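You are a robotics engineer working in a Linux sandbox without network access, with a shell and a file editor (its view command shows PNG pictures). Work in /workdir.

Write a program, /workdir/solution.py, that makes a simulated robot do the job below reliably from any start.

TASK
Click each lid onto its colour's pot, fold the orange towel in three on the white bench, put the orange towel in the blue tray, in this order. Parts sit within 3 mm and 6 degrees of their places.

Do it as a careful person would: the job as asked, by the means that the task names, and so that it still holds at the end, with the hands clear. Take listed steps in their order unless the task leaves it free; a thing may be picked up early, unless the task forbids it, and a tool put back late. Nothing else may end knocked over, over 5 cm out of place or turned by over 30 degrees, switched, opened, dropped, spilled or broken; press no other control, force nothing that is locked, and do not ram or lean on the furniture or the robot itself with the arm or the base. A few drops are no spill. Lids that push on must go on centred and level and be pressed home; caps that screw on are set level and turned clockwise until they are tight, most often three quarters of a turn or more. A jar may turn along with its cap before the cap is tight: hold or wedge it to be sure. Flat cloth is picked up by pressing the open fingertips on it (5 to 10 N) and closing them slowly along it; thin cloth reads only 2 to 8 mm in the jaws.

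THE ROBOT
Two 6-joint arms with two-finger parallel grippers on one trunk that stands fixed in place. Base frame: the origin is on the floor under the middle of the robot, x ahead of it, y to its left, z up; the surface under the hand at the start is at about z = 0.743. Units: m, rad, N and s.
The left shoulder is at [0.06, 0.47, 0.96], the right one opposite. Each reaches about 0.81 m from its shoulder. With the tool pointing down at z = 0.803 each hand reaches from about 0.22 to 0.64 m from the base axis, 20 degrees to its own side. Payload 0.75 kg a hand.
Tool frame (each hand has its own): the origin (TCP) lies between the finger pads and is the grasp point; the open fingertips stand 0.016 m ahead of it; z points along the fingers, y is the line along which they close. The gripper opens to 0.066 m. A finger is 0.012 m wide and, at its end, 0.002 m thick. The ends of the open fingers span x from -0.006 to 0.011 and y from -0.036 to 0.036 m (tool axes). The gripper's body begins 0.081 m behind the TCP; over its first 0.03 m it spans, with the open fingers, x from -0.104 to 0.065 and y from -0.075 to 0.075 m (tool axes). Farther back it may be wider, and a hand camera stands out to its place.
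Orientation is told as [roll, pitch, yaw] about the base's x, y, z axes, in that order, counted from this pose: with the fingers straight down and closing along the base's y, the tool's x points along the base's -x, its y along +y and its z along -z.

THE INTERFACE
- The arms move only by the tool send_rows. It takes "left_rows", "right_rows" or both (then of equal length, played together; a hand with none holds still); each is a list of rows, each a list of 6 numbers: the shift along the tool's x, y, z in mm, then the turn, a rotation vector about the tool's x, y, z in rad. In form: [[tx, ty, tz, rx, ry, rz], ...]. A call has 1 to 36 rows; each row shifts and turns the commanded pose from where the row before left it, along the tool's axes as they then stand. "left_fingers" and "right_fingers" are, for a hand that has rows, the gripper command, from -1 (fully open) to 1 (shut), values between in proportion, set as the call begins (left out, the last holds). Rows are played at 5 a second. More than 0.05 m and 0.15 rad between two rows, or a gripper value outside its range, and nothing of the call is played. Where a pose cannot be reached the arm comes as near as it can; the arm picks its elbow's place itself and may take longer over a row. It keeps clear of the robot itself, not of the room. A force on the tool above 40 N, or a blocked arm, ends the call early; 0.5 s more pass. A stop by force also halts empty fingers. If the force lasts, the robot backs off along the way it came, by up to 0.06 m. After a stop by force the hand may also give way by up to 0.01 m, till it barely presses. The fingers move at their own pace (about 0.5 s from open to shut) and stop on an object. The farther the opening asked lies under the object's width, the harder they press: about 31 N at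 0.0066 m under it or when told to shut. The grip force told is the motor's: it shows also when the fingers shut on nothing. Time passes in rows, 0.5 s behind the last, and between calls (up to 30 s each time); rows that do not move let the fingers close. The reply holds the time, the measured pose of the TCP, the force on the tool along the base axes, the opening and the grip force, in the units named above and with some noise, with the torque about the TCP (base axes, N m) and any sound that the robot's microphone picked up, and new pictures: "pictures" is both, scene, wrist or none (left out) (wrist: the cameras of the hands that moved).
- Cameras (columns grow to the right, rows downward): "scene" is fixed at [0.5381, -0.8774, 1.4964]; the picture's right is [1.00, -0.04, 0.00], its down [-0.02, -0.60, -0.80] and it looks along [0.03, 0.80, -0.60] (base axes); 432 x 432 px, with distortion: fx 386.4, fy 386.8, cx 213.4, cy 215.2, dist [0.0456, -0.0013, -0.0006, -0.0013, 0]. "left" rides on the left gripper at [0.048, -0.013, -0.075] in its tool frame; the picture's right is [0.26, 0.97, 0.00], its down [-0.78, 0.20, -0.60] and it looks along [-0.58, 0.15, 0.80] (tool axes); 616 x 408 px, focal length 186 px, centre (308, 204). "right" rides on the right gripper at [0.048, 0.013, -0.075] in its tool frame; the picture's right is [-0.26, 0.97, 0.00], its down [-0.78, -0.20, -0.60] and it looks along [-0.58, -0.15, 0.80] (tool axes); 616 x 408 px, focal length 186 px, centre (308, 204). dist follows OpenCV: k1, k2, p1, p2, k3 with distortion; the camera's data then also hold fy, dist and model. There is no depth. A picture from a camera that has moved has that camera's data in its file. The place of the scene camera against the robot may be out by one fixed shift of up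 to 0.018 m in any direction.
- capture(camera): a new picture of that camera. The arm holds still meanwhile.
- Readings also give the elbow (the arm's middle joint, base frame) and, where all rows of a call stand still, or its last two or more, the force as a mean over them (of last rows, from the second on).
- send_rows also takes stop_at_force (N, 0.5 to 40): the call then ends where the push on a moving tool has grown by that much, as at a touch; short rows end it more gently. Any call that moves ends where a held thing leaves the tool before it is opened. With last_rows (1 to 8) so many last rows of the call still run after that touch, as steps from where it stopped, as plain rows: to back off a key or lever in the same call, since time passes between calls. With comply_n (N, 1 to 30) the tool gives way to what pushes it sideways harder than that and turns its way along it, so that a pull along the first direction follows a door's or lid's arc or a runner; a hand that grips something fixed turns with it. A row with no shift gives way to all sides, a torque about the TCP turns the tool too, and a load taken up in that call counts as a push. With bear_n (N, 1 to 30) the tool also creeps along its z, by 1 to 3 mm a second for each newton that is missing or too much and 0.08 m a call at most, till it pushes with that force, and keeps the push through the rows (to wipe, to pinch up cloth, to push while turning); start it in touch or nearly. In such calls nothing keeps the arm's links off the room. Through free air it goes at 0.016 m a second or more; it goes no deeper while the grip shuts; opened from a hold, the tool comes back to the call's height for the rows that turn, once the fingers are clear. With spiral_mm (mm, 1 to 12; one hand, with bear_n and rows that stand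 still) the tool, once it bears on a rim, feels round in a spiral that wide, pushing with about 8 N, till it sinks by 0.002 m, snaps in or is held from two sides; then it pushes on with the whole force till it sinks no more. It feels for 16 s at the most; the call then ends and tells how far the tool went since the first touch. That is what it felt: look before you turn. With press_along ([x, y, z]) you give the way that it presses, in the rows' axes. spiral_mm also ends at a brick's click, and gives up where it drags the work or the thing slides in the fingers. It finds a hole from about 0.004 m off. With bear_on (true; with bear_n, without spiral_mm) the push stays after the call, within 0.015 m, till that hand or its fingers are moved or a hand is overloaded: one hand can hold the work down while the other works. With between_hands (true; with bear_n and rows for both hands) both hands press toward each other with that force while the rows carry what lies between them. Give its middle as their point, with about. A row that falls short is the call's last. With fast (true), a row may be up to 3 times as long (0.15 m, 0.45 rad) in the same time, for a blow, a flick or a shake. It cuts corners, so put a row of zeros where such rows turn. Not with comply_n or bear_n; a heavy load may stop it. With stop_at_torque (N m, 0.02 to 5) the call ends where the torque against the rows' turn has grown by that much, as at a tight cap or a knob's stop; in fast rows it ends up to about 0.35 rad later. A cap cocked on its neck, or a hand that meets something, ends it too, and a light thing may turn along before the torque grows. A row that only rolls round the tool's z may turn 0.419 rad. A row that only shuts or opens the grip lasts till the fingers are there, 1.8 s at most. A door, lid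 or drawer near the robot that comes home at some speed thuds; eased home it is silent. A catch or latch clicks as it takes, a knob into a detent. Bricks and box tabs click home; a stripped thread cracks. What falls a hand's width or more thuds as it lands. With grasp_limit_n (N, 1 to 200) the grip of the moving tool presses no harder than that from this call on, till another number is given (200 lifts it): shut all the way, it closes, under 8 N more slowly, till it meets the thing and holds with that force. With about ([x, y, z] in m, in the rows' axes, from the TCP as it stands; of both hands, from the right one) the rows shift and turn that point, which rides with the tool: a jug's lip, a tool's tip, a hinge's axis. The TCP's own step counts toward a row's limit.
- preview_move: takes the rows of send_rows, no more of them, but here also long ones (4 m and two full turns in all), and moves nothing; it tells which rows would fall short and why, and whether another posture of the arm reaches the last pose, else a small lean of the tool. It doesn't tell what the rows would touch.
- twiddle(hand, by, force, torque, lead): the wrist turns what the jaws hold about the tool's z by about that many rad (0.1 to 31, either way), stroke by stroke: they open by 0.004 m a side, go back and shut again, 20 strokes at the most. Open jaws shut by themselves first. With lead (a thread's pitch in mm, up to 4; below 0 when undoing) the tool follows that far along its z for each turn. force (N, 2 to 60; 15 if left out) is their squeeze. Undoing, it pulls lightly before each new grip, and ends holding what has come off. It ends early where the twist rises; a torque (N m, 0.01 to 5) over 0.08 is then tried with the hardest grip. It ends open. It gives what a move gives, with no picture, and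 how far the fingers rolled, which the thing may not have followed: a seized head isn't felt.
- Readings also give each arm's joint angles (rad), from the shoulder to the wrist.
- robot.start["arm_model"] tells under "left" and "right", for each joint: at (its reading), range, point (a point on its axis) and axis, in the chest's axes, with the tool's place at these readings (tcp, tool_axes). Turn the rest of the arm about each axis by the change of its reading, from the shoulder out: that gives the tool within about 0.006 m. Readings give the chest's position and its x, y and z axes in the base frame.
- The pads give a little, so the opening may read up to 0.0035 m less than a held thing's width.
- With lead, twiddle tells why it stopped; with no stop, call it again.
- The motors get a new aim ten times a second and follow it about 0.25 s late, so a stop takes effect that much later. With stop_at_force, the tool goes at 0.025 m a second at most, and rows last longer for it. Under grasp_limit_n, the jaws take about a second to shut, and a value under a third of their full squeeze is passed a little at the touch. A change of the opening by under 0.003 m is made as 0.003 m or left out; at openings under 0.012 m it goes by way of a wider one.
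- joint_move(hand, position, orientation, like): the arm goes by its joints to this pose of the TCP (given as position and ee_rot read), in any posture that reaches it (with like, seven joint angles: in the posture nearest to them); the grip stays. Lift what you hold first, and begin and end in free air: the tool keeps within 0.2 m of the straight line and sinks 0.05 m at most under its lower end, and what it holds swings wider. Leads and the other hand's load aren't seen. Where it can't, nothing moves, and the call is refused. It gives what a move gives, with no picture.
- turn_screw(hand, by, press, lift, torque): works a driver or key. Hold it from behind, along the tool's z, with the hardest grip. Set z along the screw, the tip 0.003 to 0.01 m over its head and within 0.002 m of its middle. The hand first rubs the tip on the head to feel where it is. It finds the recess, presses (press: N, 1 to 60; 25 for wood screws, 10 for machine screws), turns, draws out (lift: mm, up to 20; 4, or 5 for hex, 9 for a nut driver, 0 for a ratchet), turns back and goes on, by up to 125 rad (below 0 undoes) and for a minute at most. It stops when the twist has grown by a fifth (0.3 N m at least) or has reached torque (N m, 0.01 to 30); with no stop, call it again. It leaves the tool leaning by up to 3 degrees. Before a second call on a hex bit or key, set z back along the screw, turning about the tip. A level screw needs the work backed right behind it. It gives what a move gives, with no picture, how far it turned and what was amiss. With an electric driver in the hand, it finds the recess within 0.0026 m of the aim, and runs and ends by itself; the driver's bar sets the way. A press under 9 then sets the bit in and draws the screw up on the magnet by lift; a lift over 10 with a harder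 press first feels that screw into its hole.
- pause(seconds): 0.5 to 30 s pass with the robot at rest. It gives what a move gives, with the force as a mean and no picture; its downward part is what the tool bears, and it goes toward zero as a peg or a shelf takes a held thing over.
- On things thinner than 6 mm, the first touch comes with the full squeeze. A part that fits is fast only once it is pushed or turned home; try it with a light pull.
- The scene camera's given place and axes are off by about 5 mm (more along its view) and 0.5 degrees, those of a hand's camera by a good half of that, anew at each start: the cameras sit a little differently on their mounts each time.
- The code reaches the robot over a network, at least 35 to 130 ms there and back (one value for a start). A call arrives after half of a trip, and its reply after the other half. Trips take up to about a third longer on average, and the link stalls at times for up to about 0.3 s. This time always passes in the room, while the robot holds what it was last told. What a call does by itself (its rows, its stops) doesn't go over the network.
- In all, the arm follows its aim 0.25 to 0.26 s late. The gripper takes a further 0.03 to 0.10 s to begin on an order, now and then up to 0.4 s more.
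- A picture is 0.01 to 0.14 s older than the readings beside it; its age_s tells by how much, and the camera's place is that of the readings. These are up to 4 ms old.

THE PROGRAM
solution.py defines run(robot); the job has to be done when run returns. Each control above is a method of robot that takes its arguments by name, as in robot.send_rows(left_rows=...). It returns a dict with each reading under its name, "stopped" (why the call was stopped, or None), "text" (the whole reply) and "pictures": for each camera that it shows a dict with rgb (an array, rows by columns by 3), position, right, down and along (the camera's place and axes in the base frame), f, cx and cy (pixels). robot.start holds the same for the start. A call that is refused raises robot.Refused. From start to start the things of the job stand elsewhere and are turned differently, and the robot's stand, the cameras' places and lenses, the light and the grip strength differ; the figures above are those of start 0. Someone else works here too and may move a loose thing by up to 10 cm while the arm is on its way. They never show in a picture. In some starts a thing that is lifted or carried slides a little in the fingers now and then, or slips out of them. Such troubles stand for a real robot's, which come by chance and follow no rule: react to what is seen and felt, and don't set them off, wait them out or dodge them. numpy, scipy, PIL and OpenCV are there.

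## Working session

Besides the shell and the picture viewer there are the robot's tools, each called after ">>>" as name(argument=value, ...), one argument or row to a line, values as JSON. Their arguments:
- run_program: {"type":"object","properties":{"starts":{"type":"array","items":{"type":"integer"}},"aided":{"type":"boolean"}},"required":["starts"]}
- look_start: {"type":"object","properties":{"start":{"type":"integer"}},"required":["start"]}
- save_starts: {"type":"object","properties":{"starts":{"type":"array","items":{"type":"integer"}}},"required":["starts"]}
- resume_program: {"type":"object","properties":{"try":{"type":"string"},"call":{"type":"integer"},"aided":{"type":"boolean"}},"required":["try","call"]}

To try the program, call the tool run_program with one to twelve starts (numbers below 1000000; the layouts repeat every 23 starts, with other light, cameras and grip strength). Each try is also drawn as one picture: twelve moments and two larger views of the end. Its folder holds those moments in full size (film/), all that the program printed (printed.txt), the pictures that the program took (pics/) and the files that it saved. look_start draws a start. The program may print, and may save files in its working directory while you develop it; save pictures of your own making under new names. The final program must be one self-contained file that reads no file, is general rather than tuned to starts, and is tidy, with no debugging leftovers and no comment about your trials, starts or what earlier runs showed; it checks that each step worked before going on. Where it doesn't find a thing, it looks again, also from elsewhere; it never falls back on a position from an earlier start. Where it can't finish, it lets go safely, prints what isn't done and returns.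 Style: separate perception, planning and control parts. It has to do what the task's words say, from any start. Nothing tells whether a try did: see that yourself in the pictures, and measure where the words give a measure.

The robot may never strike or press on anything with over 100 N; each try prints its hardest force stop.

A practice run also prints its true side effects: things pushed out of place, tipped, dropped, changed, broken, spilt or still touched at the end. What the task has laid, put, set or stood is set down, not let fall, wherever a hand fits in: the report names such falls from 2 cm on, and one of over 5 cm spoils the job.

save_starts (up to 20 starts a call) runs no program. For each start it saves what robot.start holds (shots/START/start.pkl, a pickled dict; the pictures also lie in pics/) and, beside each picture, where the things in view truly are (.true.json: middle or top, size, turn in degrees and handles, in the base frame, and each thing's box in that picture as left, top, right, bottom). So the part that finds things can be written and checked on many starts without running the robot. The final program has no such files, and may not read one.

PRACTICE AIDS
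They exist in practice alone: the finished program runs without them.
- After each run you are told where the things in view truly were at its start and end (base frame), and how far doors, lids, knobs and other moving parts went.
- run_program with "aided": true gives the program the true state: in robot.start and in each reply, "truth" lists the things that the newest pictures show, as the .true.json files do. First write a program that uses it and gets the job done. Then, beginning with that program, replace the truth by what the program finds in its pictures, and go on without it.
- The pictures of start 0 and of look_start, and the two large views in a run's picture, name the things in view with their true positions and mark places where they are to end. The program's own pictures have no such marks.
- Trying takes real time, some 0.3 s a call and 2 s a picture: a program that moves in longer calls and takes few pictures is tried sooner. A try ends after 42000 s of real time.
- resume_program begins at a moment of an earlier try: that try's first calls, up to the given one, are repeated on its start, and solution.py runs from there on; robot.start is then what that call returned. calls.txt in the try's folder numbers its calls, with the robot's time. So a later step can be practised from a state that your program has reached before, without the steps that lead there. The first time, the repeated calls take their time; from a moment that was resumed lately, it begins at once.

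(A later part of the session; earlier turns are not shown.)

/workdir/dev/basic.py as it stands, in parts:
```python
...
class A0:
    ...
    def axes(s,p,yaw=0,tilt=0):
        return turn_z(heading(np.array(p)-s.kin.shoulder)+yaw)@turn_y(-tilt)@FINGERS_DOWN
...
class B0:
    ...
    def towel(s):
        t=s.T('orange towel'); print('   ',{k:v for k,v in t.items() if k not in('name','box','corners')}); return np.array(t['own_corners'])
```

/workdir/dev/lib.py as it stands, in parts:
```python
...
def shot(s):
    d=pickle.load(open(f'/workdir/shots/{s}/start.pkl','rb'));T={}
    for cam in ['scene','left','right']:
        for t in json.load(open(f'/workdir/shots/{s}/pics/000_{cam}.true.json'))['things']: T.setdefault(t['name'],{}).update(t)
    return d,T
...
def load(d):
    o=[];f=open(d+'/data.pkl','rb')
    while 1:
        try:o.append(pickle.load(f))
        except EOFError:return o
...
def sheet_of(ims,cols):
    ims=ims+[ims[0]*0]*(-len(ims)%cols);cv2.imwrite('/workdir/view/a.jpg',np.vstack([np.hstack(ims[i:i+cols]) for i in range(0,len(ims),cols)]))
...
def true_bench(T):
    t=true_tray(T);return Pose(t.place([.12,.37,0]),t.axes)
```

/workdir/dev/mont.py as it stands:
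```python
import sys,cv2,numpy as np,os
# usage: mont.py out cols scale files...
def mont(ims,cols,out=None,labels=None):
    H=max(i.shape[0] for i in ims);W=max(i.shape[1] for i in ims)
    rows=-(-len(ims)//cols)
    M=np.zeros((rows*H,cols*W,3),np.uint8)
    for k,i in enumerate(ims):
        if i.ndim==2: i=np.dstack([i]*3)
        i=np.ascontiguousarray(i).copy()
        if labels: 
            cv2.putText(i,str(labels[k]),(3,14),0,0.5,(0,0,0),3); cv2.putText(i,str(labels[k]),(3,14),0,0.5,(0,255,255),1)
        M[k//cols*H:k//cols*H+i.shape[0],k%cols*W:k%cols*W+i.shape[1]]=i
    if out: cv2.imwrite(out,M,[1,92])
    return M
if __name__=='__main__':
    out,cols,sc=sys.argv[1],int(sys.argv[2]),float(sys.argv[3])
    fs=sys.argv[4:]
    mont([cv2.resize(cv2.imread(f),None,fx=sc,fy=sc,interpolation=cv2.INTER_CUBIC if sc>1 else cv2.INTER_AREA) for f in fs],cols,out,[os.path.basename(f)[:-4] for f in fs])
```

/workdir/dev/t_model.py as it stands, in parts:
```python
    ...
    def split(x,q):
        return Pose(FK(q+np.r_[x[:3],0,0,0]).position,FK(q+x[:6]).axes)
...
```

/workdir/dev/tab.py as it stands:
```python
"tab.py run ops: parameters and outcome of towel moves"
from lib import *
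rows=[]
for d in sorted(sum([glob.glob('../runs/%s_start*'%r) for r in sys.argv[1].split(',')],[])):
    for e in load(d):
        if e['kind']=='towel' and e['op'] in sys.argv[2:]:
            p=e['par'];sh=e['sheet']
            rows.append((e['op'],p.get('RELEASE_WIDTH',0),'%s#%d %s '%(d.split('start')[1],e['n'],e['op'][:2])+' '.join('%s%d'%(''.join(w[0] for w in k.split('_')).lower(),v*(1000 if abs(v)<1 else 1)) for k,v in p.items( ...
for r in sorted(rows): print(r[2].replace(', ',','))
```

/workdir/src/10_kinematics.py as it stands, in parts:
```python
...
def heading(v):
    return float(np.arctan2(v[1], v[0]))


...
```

View /workdir/view/b.jpg

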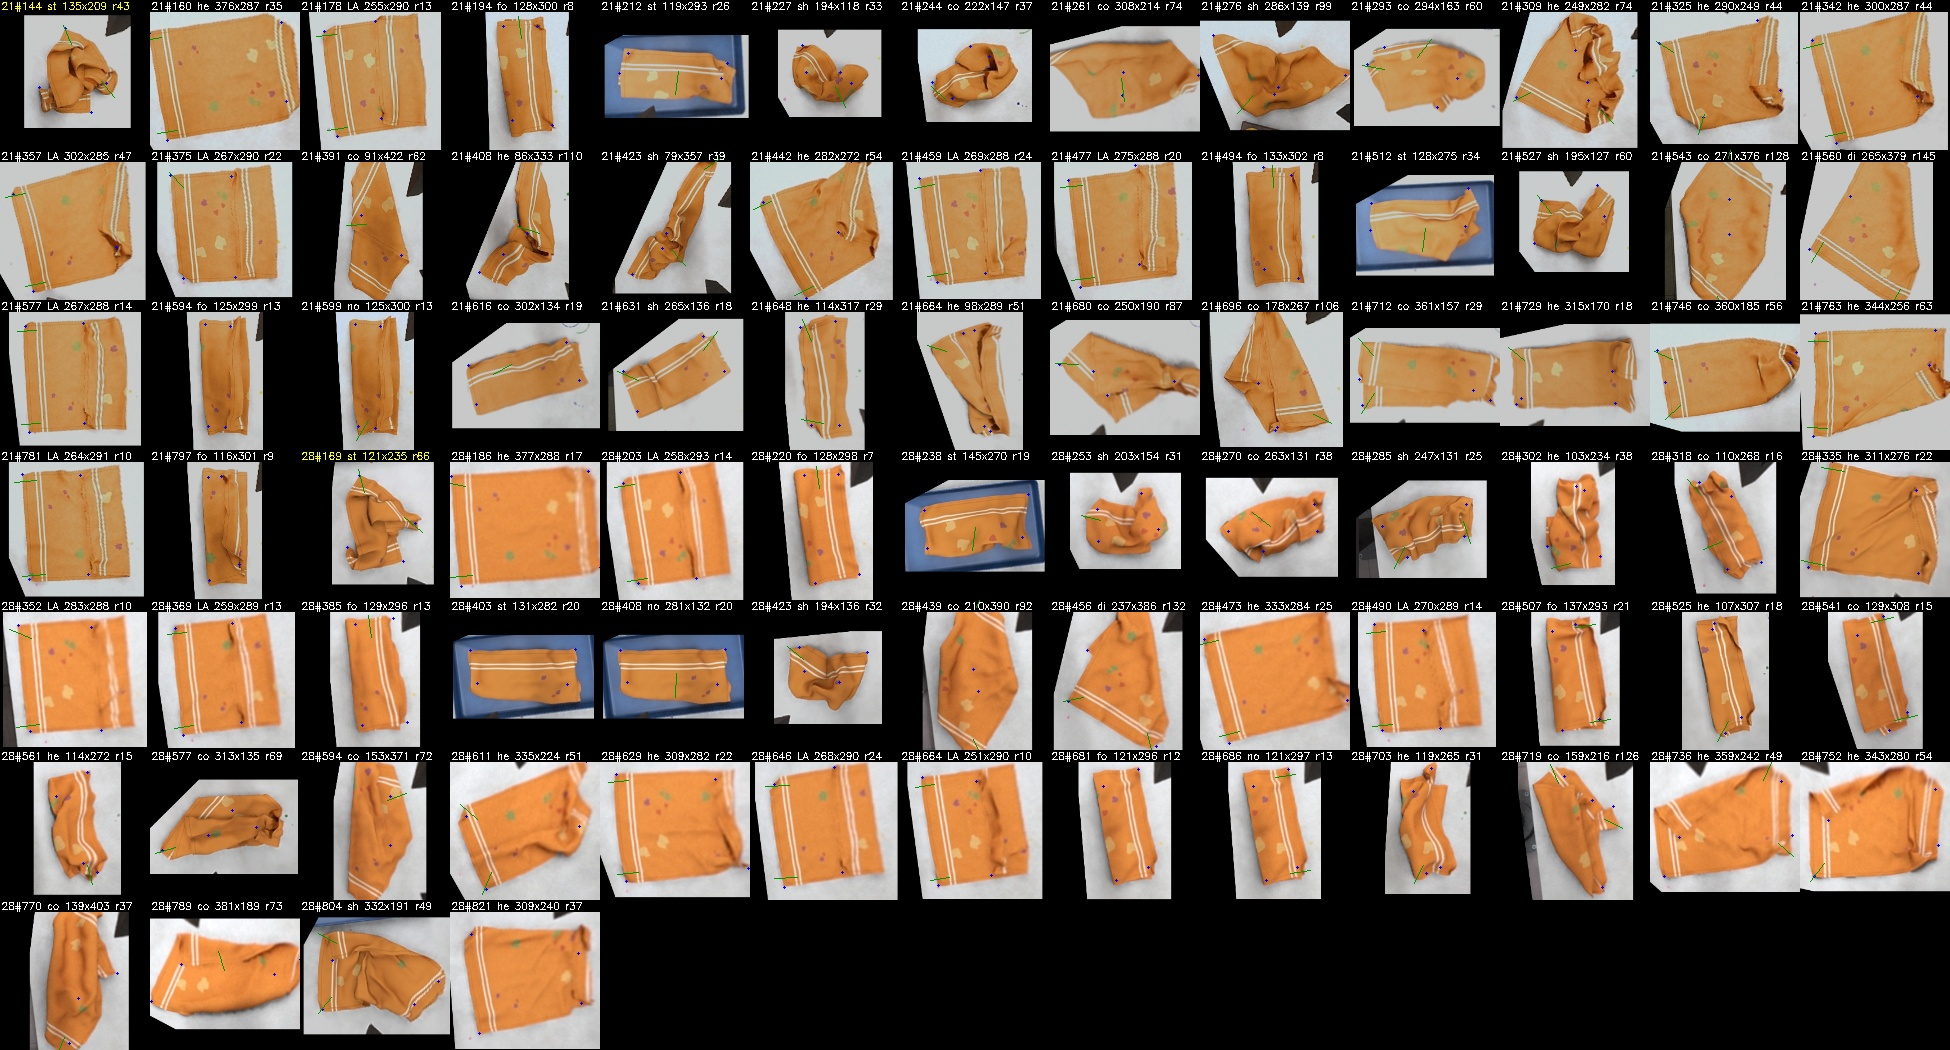

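View /workdir/view/c.jpg

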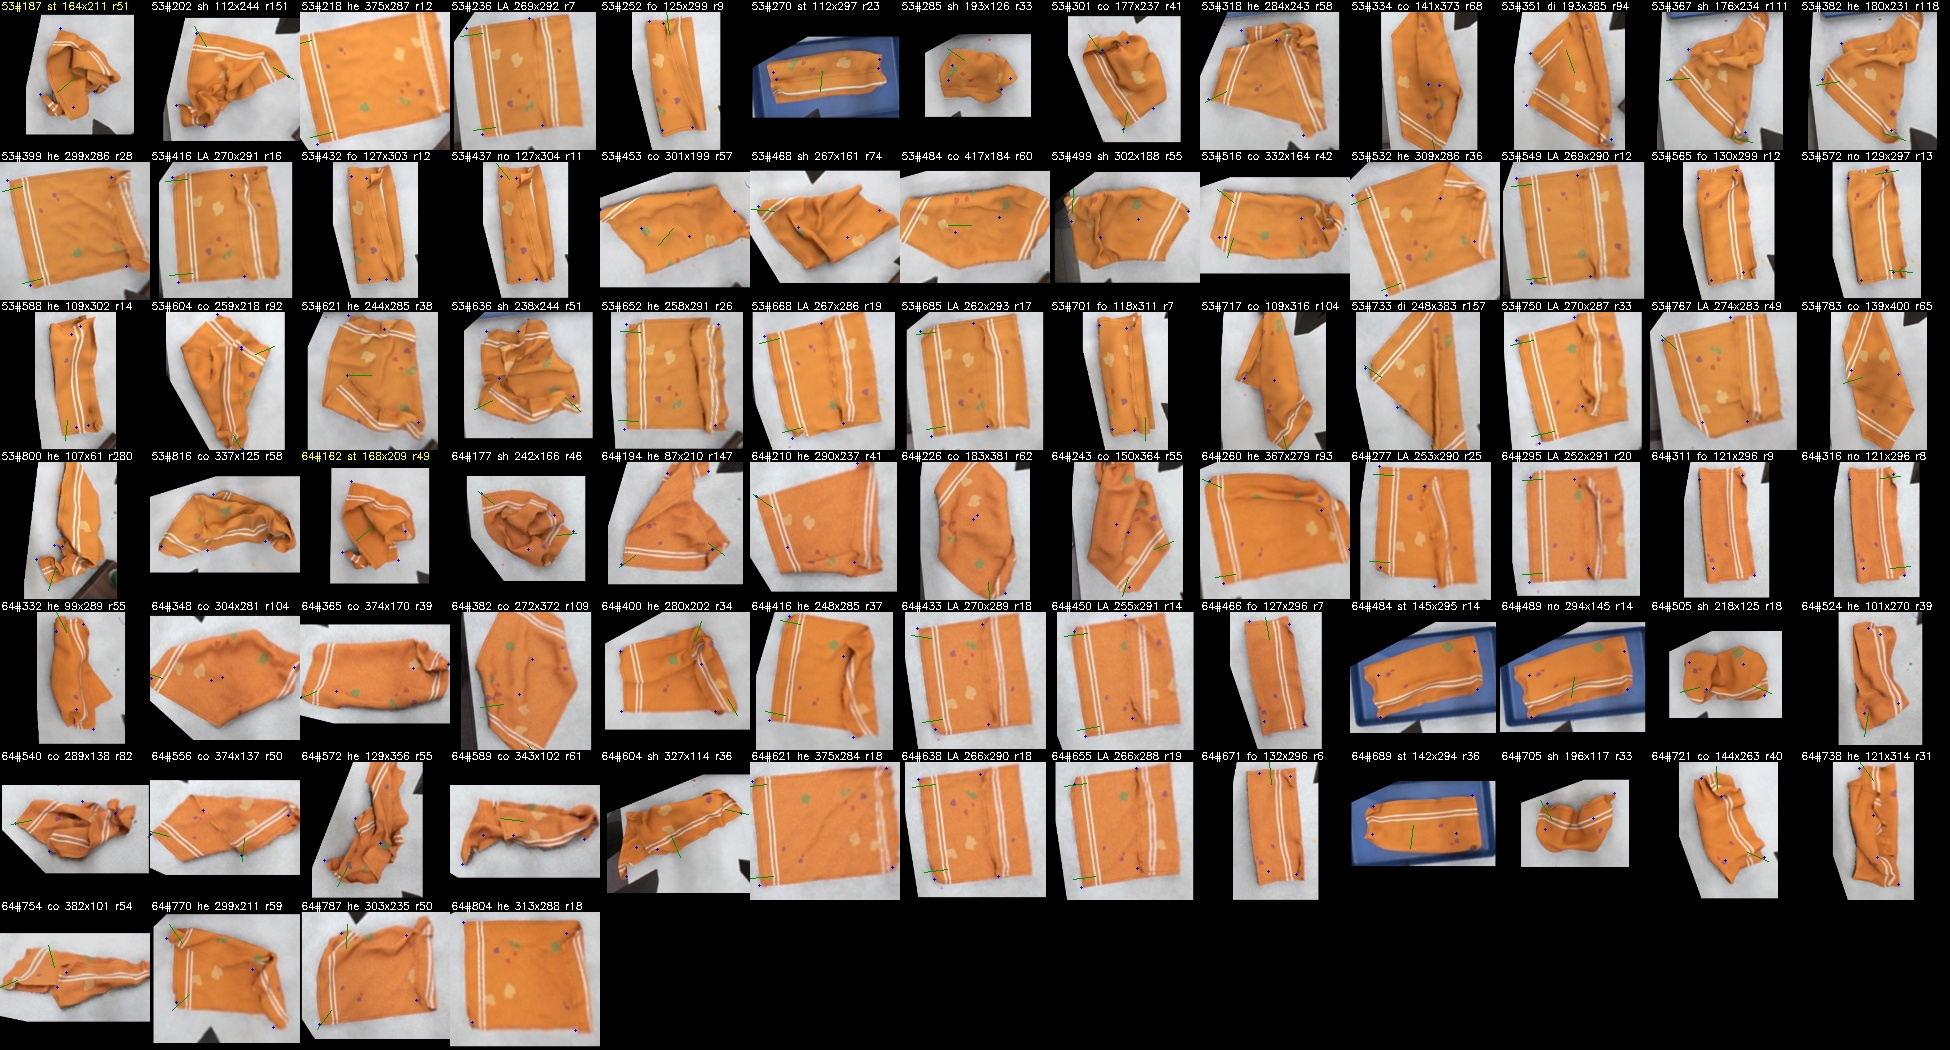

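View /workdir/view/a.jpg

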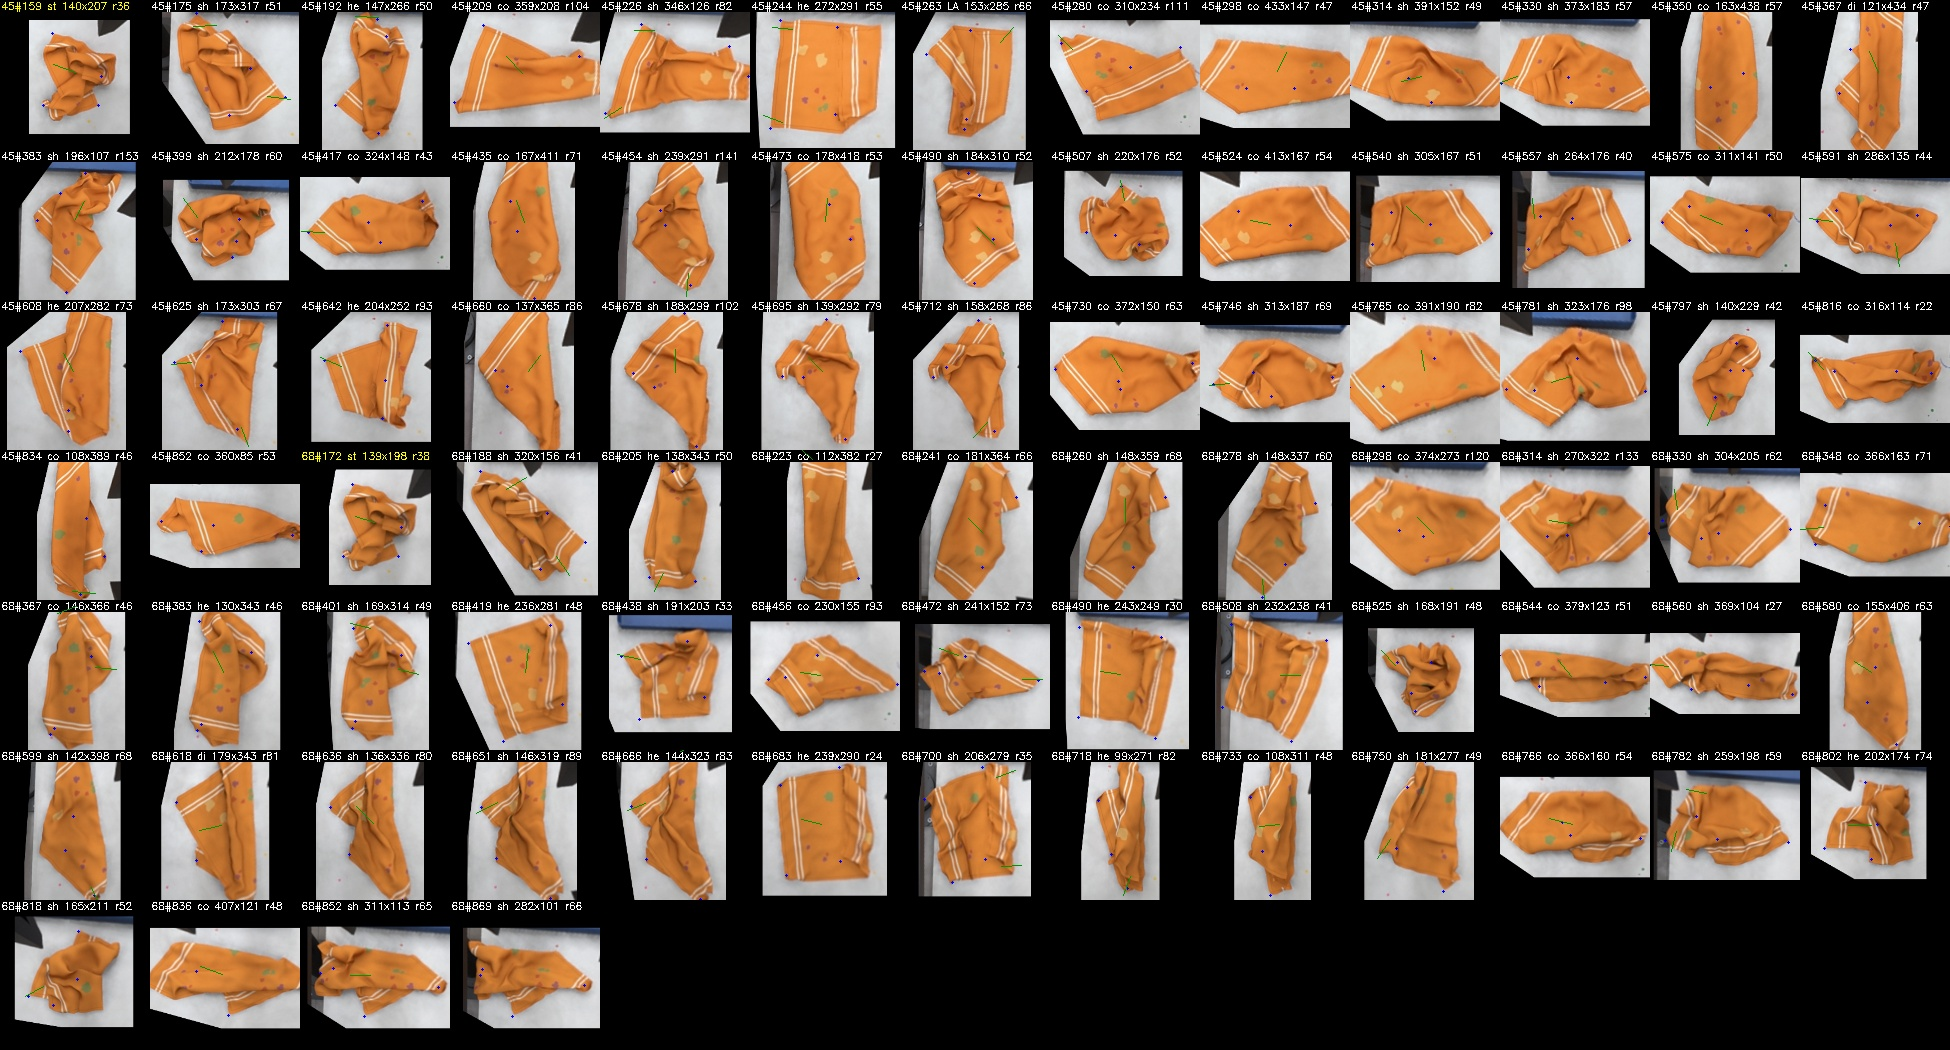

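```bash
cd /workdir
cd dev && python tab.py 020 stow && python tab.py 020 fold | cut -c1-130 && python - <<'E'
from lib import *
ims=[]
for s in (121,144,35,161,22,46):
    d,T=shot(s);ims.append(np.ascontiguousarray(d['pictures']['scene']['rgb'][...,::-1]))
    b=true_bench(T);print(s,b.position,np.degrees(heading(b.axes[:,0])).round(),d['left_position'],d['right_position'])
sheet_of(ims,3)
d,T=shot(121)
for k,v in T.items(): print(k,{a:b for a,b in v.items() if a in('centre','top','size','yaw')})
print(T['orange towel'])
E
```

```text
21#512 st si20 rw40 rh12 s40 h[3.6] t[0] o[3.6] z[19] > 128x275 r34 top58
28#238 st si20 rw40 rh12 s1 h[4.6] t[0] o[3.8] z[19] > 145x270 r19 top71
28#403 st si20 rw40 rh12 s40 h[3.1] t[0] o[2.9] z[19] > 131x282 r20 top37
32#252 st si20 rw40 rh12 s40 h[2.6] t[0] o[2.6] z[20] > 138x286 r14 top45
53#270 st si8 rw40 rh12 s40 h[7.5] t[0] o[6.2] z[21] > 112x297 r23 top44
15#258 st si20 rw66 rh12 s40 h[2.7] t[0] o[2.7] z[20] > 124x290 r15 top49
21#212 st si20 rw66 rh12 s1 h[2.3] t[0] o[2.2] z[20] > 119x293 r26 top45
25#319 st si8 rw66 rh12 s40 h[8.6] t[0] o[2.2] z[22] > 131x269 r136 top53
25#570 st si20 rw66 rh12 s1 h[2.9] t[0] o[2.9] z[18] > 137x285 r13 top42
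32#424 st si20 rw66 rh12 s40 h[4.0] t[0] o[3.6] z[20] > 144x292 r11 top35
59#262 st si8 rw66 rh12 s1 h[5.1] t[6] o[4.6] z[21] > 139x282 r13 top32
64#484 st si20 rw66 rh12 s40 h[3.4] t[0] o[3.2] z[19] > 145x295 r14 top33
64#689 st si8 rw66 rh12 s1 h[3.6] t[0] o[3.2] z[18] > 142x294 r36 top38
21#494 fo pw60 pi7 rw22 fh13 s30 fr35 h[2.3,2.5] t[0,0] o[2.3,2.5] z[13,14] > 133x302 r8 top31
21#797 fo pw60 pi7 rw22 fh13 s30 fr35 h[3.4,2.9] t[0,0] o[3.4,2.2] z[15,14] > 116x301 r9 top42
25#228 fo pw52 pi7 rw22 fh13 s55 fr0 h[2.2,2.2] t[0,0] o[2.2,2.2] z[13,12] > 127x296 r10 top34
25#301 fo pw52 pi7 rw22 fh28 s55 fr35 h[2.5,2.2] t[0,0] o[2.5,2.2] z[30,29] > 116x302 r16 top28
25#552 fo pw60 pi7 rw22 fh13 s55 fr35 h[2.2,2.2] t[0,0] o[2.2,2.2] z[13,13] > 127x296 r12 top44
25#734 fo pw52 pi7 rw22 fh28 s30 fr0 h[1.8,2.5] t[0,0] o[1.8,2.5] z[29,26] > 139x303 r21 top26
32#406 fo pw52 pi7 rw22 fh28 s55 fr35 h[2.0,2.3] t[0,0] o[2.0,2.3] z[29,29] > 130x296 r6 top28
32#733 fo pw60 pi7 rw22 fh28 s30 fr35 h[2.0,2.3] t[0,0] o[2.0,2.3] z[27,27] > 119x308 r13 top27
53#565 fo pw52 pi7 rw22 fh13 s30 fr0 h[2.3,2.3] t[0,0] o[2.3,2.3] z[15,15] > 130x299 r12 top28
59#244 fo pw60 pi7 rw22 fh28 s55 fr35 h[2.1,2.5] t[0,0] o[2.1,2.5] z[30,27] > 134x294 r11 top34
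59#750 fo pw52 pi7 rw22 fh28 s55 fr0 h[2.3,2.1] t[0,0] o[2.3,2.1] z[28,29] > 137x293 r11 top34
15#418 fo pw52 pi7 rw35 fh13 s30 fr0 h[2.0,2.0] t[0,0] o[2.0,2.0] z[15,12] > 125x304 r7 top25
15#585 fo pw60 pi7 rw35 fh28 s55 fr35 h[2.3,2.7] t[0,0] o[2.3,2.7] z[29,28] > 130x294 r11 top39
21#194 fo pw52 pi7 rw35 fh28 s30 fr35 h[2.3,2.0] t[0,0] o[2.3,2.0] z[29,28] > 128x300 r8 top30
28#385 fo pw52 pi7 rw35 fh28 s55 fr0 h[1.7,2.1] t[0,0] o[1.7,2.1] z[29,29] > 129x296 r13 top25
28#681 fo pw52 pi7 rw35 fh28 s30 fr35 h[2.2,2.3] t[0,0] o[2.2,2.3] z[28,30] > 121x296 r12 top36
32#233 fo pw60 pi7 rw35 fh28 s30 fr35 h[1.7,2.3] t[0,0] o[1.7,2.3] z[29,28] > 124x301 r13 top35
53#432 fo pw60 pi7 rw35 fh13 s30 fr35 h[11.2,2.3] t[0,0] o[11.2,2.3] z[15,16] > 127x303 r12 top36
59#489 fo pw60 pi7 rw35 fh13 s30 fr0 h[2.8,2.1] t[0,0] o[2.8,2.1] z[15,16] > 115x292 r7 top40
59#804 fo pw52 pi7 rw35 fh13 s55 fr0 h[2.8,1.8] t[0,0] o[2.8,1.8] z[12,16] > 133x294 r11 top24
64#671 fo pw60 pi7 rw35 fh13 s55 fr35 h[2.0,2.3] t[0,0] o[2.0,2.3] z[13,14] > 132x296 r6 top33
15#239 fo pw52 pi7 rw60 fh13 s55 fr0 h[2.0,2.7] t[0,0] o[2.0,2.7] z[15,15] > 131x297 r14 top26
15#328 fo pw60 pi7 rw60 fh13 s55 fr35 h[2.0,2.0] t[0,0] o[2.0,2.0] z[16,13] > 126x300 r11 top21
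15#737 fo pw52 pi7 rw60 fh28 s55 fr0 h[2.7,2.0] t[0,0] o[2.7,1.6] z[27,24] > 138x300 r12 top27
21#594 fo pw52 pi7 rw60 fh28 s30 fr35 h[2.5,2.0] t[0,0] o[2.5,2.0] z[30,29] > 125x299 r13 top31
28#220 fo pw52 pi7 rw60 fh13 s55 fr0 h[1.7,2.2] t[30,0] o[1.7,2.2] z[15,15] > 128x298 r7 top23
28#507 fo pw52 pi7 rw60 fh13 s55 fr35 h[2.0,2.3] t[0,0] o[2.0,2.3] z[14,14] > 137x293 r21 top32
32#597 fo pw52 pi7 rw60 fh13 s30 fr35 h[2.0,1.7] t[0,0] o[2.0,1.7] z[14,13] > 131x299 r12 top23
53#252 fo pw60 pi7 rw60 fh28 s30 fr35 h[1.8,2.3] t[0,0] o[1.8,2.3] z[29,29] > 125x299 r9 top21
53#701 fo pw52 pi7 rw60 fh28 s55 fr0 h[2.3,2.3] t[0,0] o[2.3,2.3] z[29,28] > 118x311 r7 top26
59#348 fo pw60 pi7 rw60 fh28 s55 fr0 h[2.1,2.8] t[0,0] o[2.1,2.8] z[27,29] > 126x299 r12 top23
59#645 fo pw60 pi7 rw60 fh28 s30 fr35 h[2.1,1.8] t[0,0] o[2.1,1.8] z[28,28] > 113x296 r7 top32
64#311 fo pw52 pi7 rw60 fh28 s30 fr0 h[2.3,2.3] t[0,0] o[2.3,2.3] z[29,29] > 121x296 r9 top23
64#466 fo pw60 pi7 rw60 fh28 s55 fr35 h[2.0,2.3] t[0,0] o[2.0,2.3] z[29,29] > 127x296 r7 top28
121 [ 0.5   -0.485  0.747] -51.0 [0.1877, 0.4701, 0.9133] [0.1878, -0.47, 0.9139]
144 [ 0.5   -0.485  0.748] -51.0 [0.1874, 0.47, 0.9135] [0.1877, -0.4699, 0.9139]
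35 [0.59  0.285 0.742] -5.0 [0.3015, 0.4431, 1.0396] [0.3953, -0.4714, 1.0345]
161 [0.572 0.307 0.733] 1.0 [0.3044, 0.3852, 1.0742] [0.3515, 0.0022, 0.9523]
22 [0.547 0.372 0.748] 2.0 [0.3672, 0.4649, 1.0456] [0.2853, 0.0382, 0.9678]
46 [0.574 0.157 0.73 ] 1.0 [0.3407, 0.4533, 0.9829] [0.3517, 0.0067, 0.9853]
paint pot block {'centre': [0.725, -0.284, 0.775], 'size': [0.17, 0.17, 0.054], 'yaw': -92.0}
purple pot lid {'centre': [0.704, 0.029, 0.756], 'size': [0.049, 0.049, 0.016], 'yaw': -44.0}
green pot lid {'centre': [0.593, -0.138, 0.756], 'size': [0.049, 0.049, 0.016], 'yaw': -71.0}
red pot lid {'centre': [0.521, -0.303, 0.756], 'size': [0.049, 0.049, 0.016], 'yaw': 83.0}
blue pot lid {'centre': [0.853, -0.12, 0.756], 'size': [0.049, 0.049, 0.016], 'yaw': 19.0}
orange towel {'centre': [0.38, -0.408, 0.764]}
white bench {'top': [0.5, -0.488, 0.748], 'size': [1.18, 0.68], 'yaw': -141.0}
blue tray {'top': [0.137, -0.625, 0.751], 'size': [0.21, 0.37, 0.035], 'yaw': -141.0, 'centre': [0.137, -0.625, 0.765]}
{'name': 'orange towel', 'centre': [0.38, -0.408, 0.764], 'corners': [[0.365, -0.287, 0.749], [0.264, -0.516, 0.749], [0.394, -0.535, 0.749], [0.458, -0.344, 0.749]], 'top_z': 0.807, 'own_corners': [[0.315, -0.331, 0.749], [0.458, -0.344, 0.749], [0.506, -0.468, 0.749], [0.264, -0.516, 0.749]], 'lies_open': 0.33, 'box': [279, 156, 408, 249]}
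```

View /workdir/view/a.jpg

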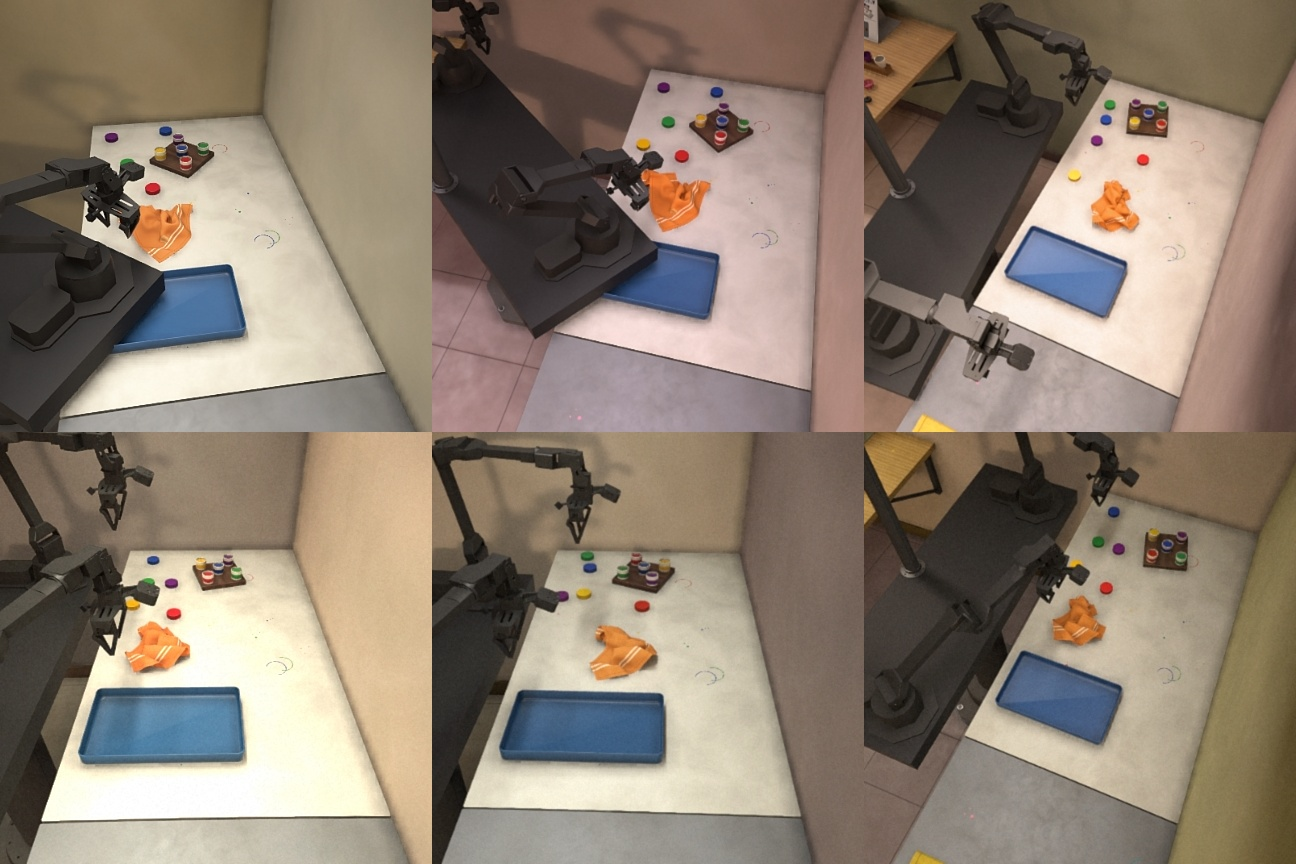

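```bash
cd /workdir
cd dev && python tw.py 020 330 5 stow; grep -h "SEE stow" ../runs/020_*/log.txt | sed 's/{.*}//' | cut -c1-200
```

```text
#258 434s SEE stow  folds 2 124x290 r15 whole True 0.33 top 49 [[56,-156,5],[51,118,26],[-45,139,6],[-56,-136,7]]
#212 352s SEE stow  folds 2 119x293 r26 whole True 0.31 top 46 [[7,155,6],[0,-118,7],[-41,-131,6],[-48,133,20]]
#512 1101s SEE stow  folds 2 128x275 r34 whole True 0.33 top 58 [[-90,-122,11],[-63,139,12],[10,145,9],[10,-108,29]]
#319 575s SEE stow  folds 2 131x269 r136 whole True 0.37 top 53 [[62,-123,40],[51,92,7],[187,114,3],[-24,147,7]]
#570 1180s SEE stow  folds 2 137x285 r13 whole True 0.35 top 43 [[13,139,12],[21,-141,8],[-72,-135,19],[-59,134,24]]
#238 388s SEE stow  folds 2 145x270 r19 whole True 0.33 top 72 [[42,132,15],[45,-124,8],[-67,-154,8],[-58,128,17]]
#403 816s SEE stow  folds 2 131x282 r20 whole True 0.33 top 38 [[-67,-138,13],[-67,141,8],[20,123,19],[26,-116,9]]
#252 415s SEE stow  folds 2 138x286 r14 whole True 0.33 top 46 [[34,126,8],[7,-146,6],[-78,-122,6],[-71,145,12]]
#424 841s SEE stow  folds 2 144x292 r11 whole True 0.38 top 35 [[69,-145,18],[60,136,21],[-62,128,14],[-28,-140,8]]
#270 458s SEE stow  folds 2 112x297 r23 whole True 0.29 top 44 [[-20,-146,4],[-26,138,6],[-7,135,33],[4,-140,11]]
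#262 422s SEE stow  folds 2 139x282 r13 whole True 0.34 top 33 [[19,150,9],[45,-134,8],[-74,-135,7],[-65,145,22]]
#484 994s SEE stow  folds 2 145x295 r14 whole True 0.37 top 34 [[78,146,7],[73,-122,5],[-25,-142,7],[-32,121,22]]
#689 1511s SEE stow  folds 2 142x294 r36 whole True 0.33 top 38 [[-75,-136,8],[-61,130,26],[13,136,6],[24,-89,14]]
```

View /workdir/view/a.jpg

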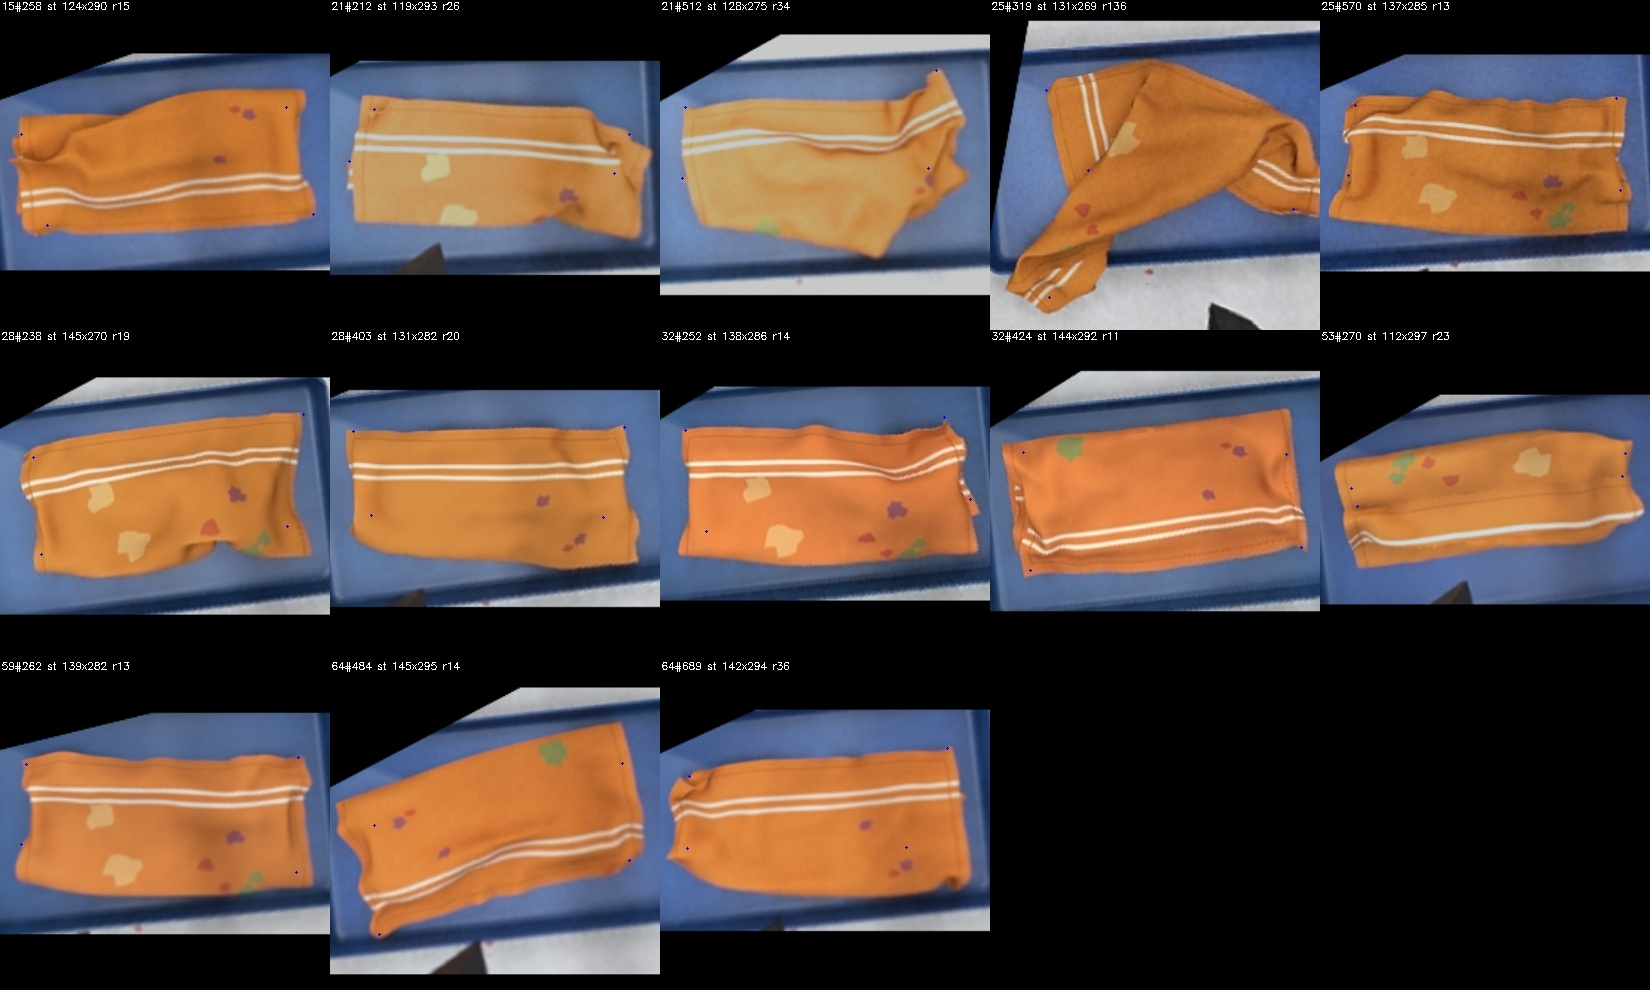

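```bash
cd /workdir/dev && cat > t_lay.py <<'E'
from lib import *
rows=[]
for d in sorted(sum([glob.glob('../runs/%s_start*'%r) for r in sys.argv[1].split(',')],[])):
    for e in load(d):
        if e['kind']=='towel' and e['op']=='LAY' and len(e['loc']) and e['par'].get('held'):
            p=e['par'];sh=e['sheet'];L=e['loc'][np.argsort(e['loc'][:,0])]*1000;near=-sh['length']*500
            f=L[2:][np.argsort(L[2:,1])]
            rows.append([int(d.split('start')[1]),e['n']]+[p.get(k,0)*1000 for k in('PINCH_WIDTH','PINCH_INSET','RELEASE_WIDTH','RELEASE_HEIGHT','SWEEP')]+[sh['length']*1000,e['rag']*1000,f[0,0]-near,f[1,0]-near,f[0,1],f[1,1],(e['T']['top_z']-e['z'])*1000])
R=np.array(rows);R=R[(R[:,7]>230)&(R[:,7]<295)]
print(len(R));names='pw pi rw rh sw'.split()
print('cols: length rag flapR flapL yR yL top   (ideal 250, -,130,130,-145,145)')
for j,n in enumerate(names):
    for v in np.unique(R[:,2+j]):
        S=R[R[:,2+j]==v];print(n,v,len(S),S[:,7:].mean(0).round(),S[:,7:].std(0).round())
X=np.c_[np.ones(len(R)),R[:,2:7]-R[:,2:7].mean(0)]
for y,n in((R[:,7],'len'),(R[:,9:11].mean(1),'flap'),(R[:,9:11].mean(1)-(2*R[:,7]-372),'lost')):
    c=np.linalg.lstsq(X,y,rcond=None)[0];print(n,c.round(2),(y-X@c).std().round(1))
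print(np.sort((R[:,9:11]-(2*R[:,7:8]-372)).ravel()).round())
E
python t_lay.py 020 && python tw.py 020 240 8 LAY 15 25 32 59 28
```

```text
55
cols: length rag flapR flapL yR yL top   (ideal 250, -,130,130,-145,145)
pw 54.0 31 [ 264.   16.  155.  154. -137.  131.   22.] [ 8.  6. 17. 15. 13. 18.  4.]
pw 62.0 24 [ 265.   19.  161.  167. -133.  138.   25.] [10. 13. 27. 17. 14. 10.  5.]
pi 5.0 27 [ 263.   17.  152.  158. -135.  137.   23.] [ 7.  8. 19. 18. 13. 13.  4.]
pi 10.0 28 [ 267.   18.  163.  162. -136.  131.   24.] [10. 11. 24. 15. 14. 17.  5.]
rw 25.0 29 [ 263.   16.  158.  156. -138.  133.   23.] [ 8.  6. 15. 16. 12. 14.  5.]
rw 40.0 26 [ 266.   19.  158.  164. -132.  135.   23.] [ 8. 12. 28. 17. 15. 17.  4.]
rh 12.0 23 [ 262.   16.  154.  157. -135.  134.   23.] [ 8.  5. 18. 14. 12. 15.  5.]
rh 20.0 32 [ 267.   18.  160.  161. -136.  134.   23.] [ 8. 12. 25. 19. 15. 16.  5.]
sw 20.0 25 [ 267.   19.  162.  161. -138.  133.   24.] [ 8. 12. 23. 17. 13. 14.  5.]
sw 40.0 30 [ 263.   16.  154.  159. -133.  135.   23.] [ 9.  7. 21. 17. 14. 16.  4.]
len [264.8    0.28   0.53   0.15   0.64  -0.2 ] 7.7
flap [158.7    1.5    1.41   0.2    0.78  -0.36] 13.7
lost [ 1.09  0.95  0.34 -0.11 -0.49  0.03] 9.2
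[-40. -31. -29. -25. -23. -21. -20. -19. -18. -17. -17. -16. -16. -15. -14. -14. -14. -13. -13. -12. -12. -11. -11. -11. -11. -10. -10. -10. -10. -10.  -9.  -9.  -9.
  -9.  -9.  -9.  -8.  -8.  -8.  -7.  -7.  -6.  -6.  -5.  -5.  -4.  -4.  -4.  -3.  -3.  -3.  -2.  -2.  -2.  -1.  -1.  -1.  -1.   0.   1.   1.   1.   2.   2.   3.   3.
   4.   4.   5.   5.   5.   6.   6.   7.   8.   8.   9.  10.  10.  11.  11.  13.  13.  14.  14.  15.  17.  17.  17.  17.  17.  17.  17.  19.  19.  20.  20.  21.  21.
  22.  22.  23.  23.  24.  25.  25.  32.  36.  42.  57.]
```

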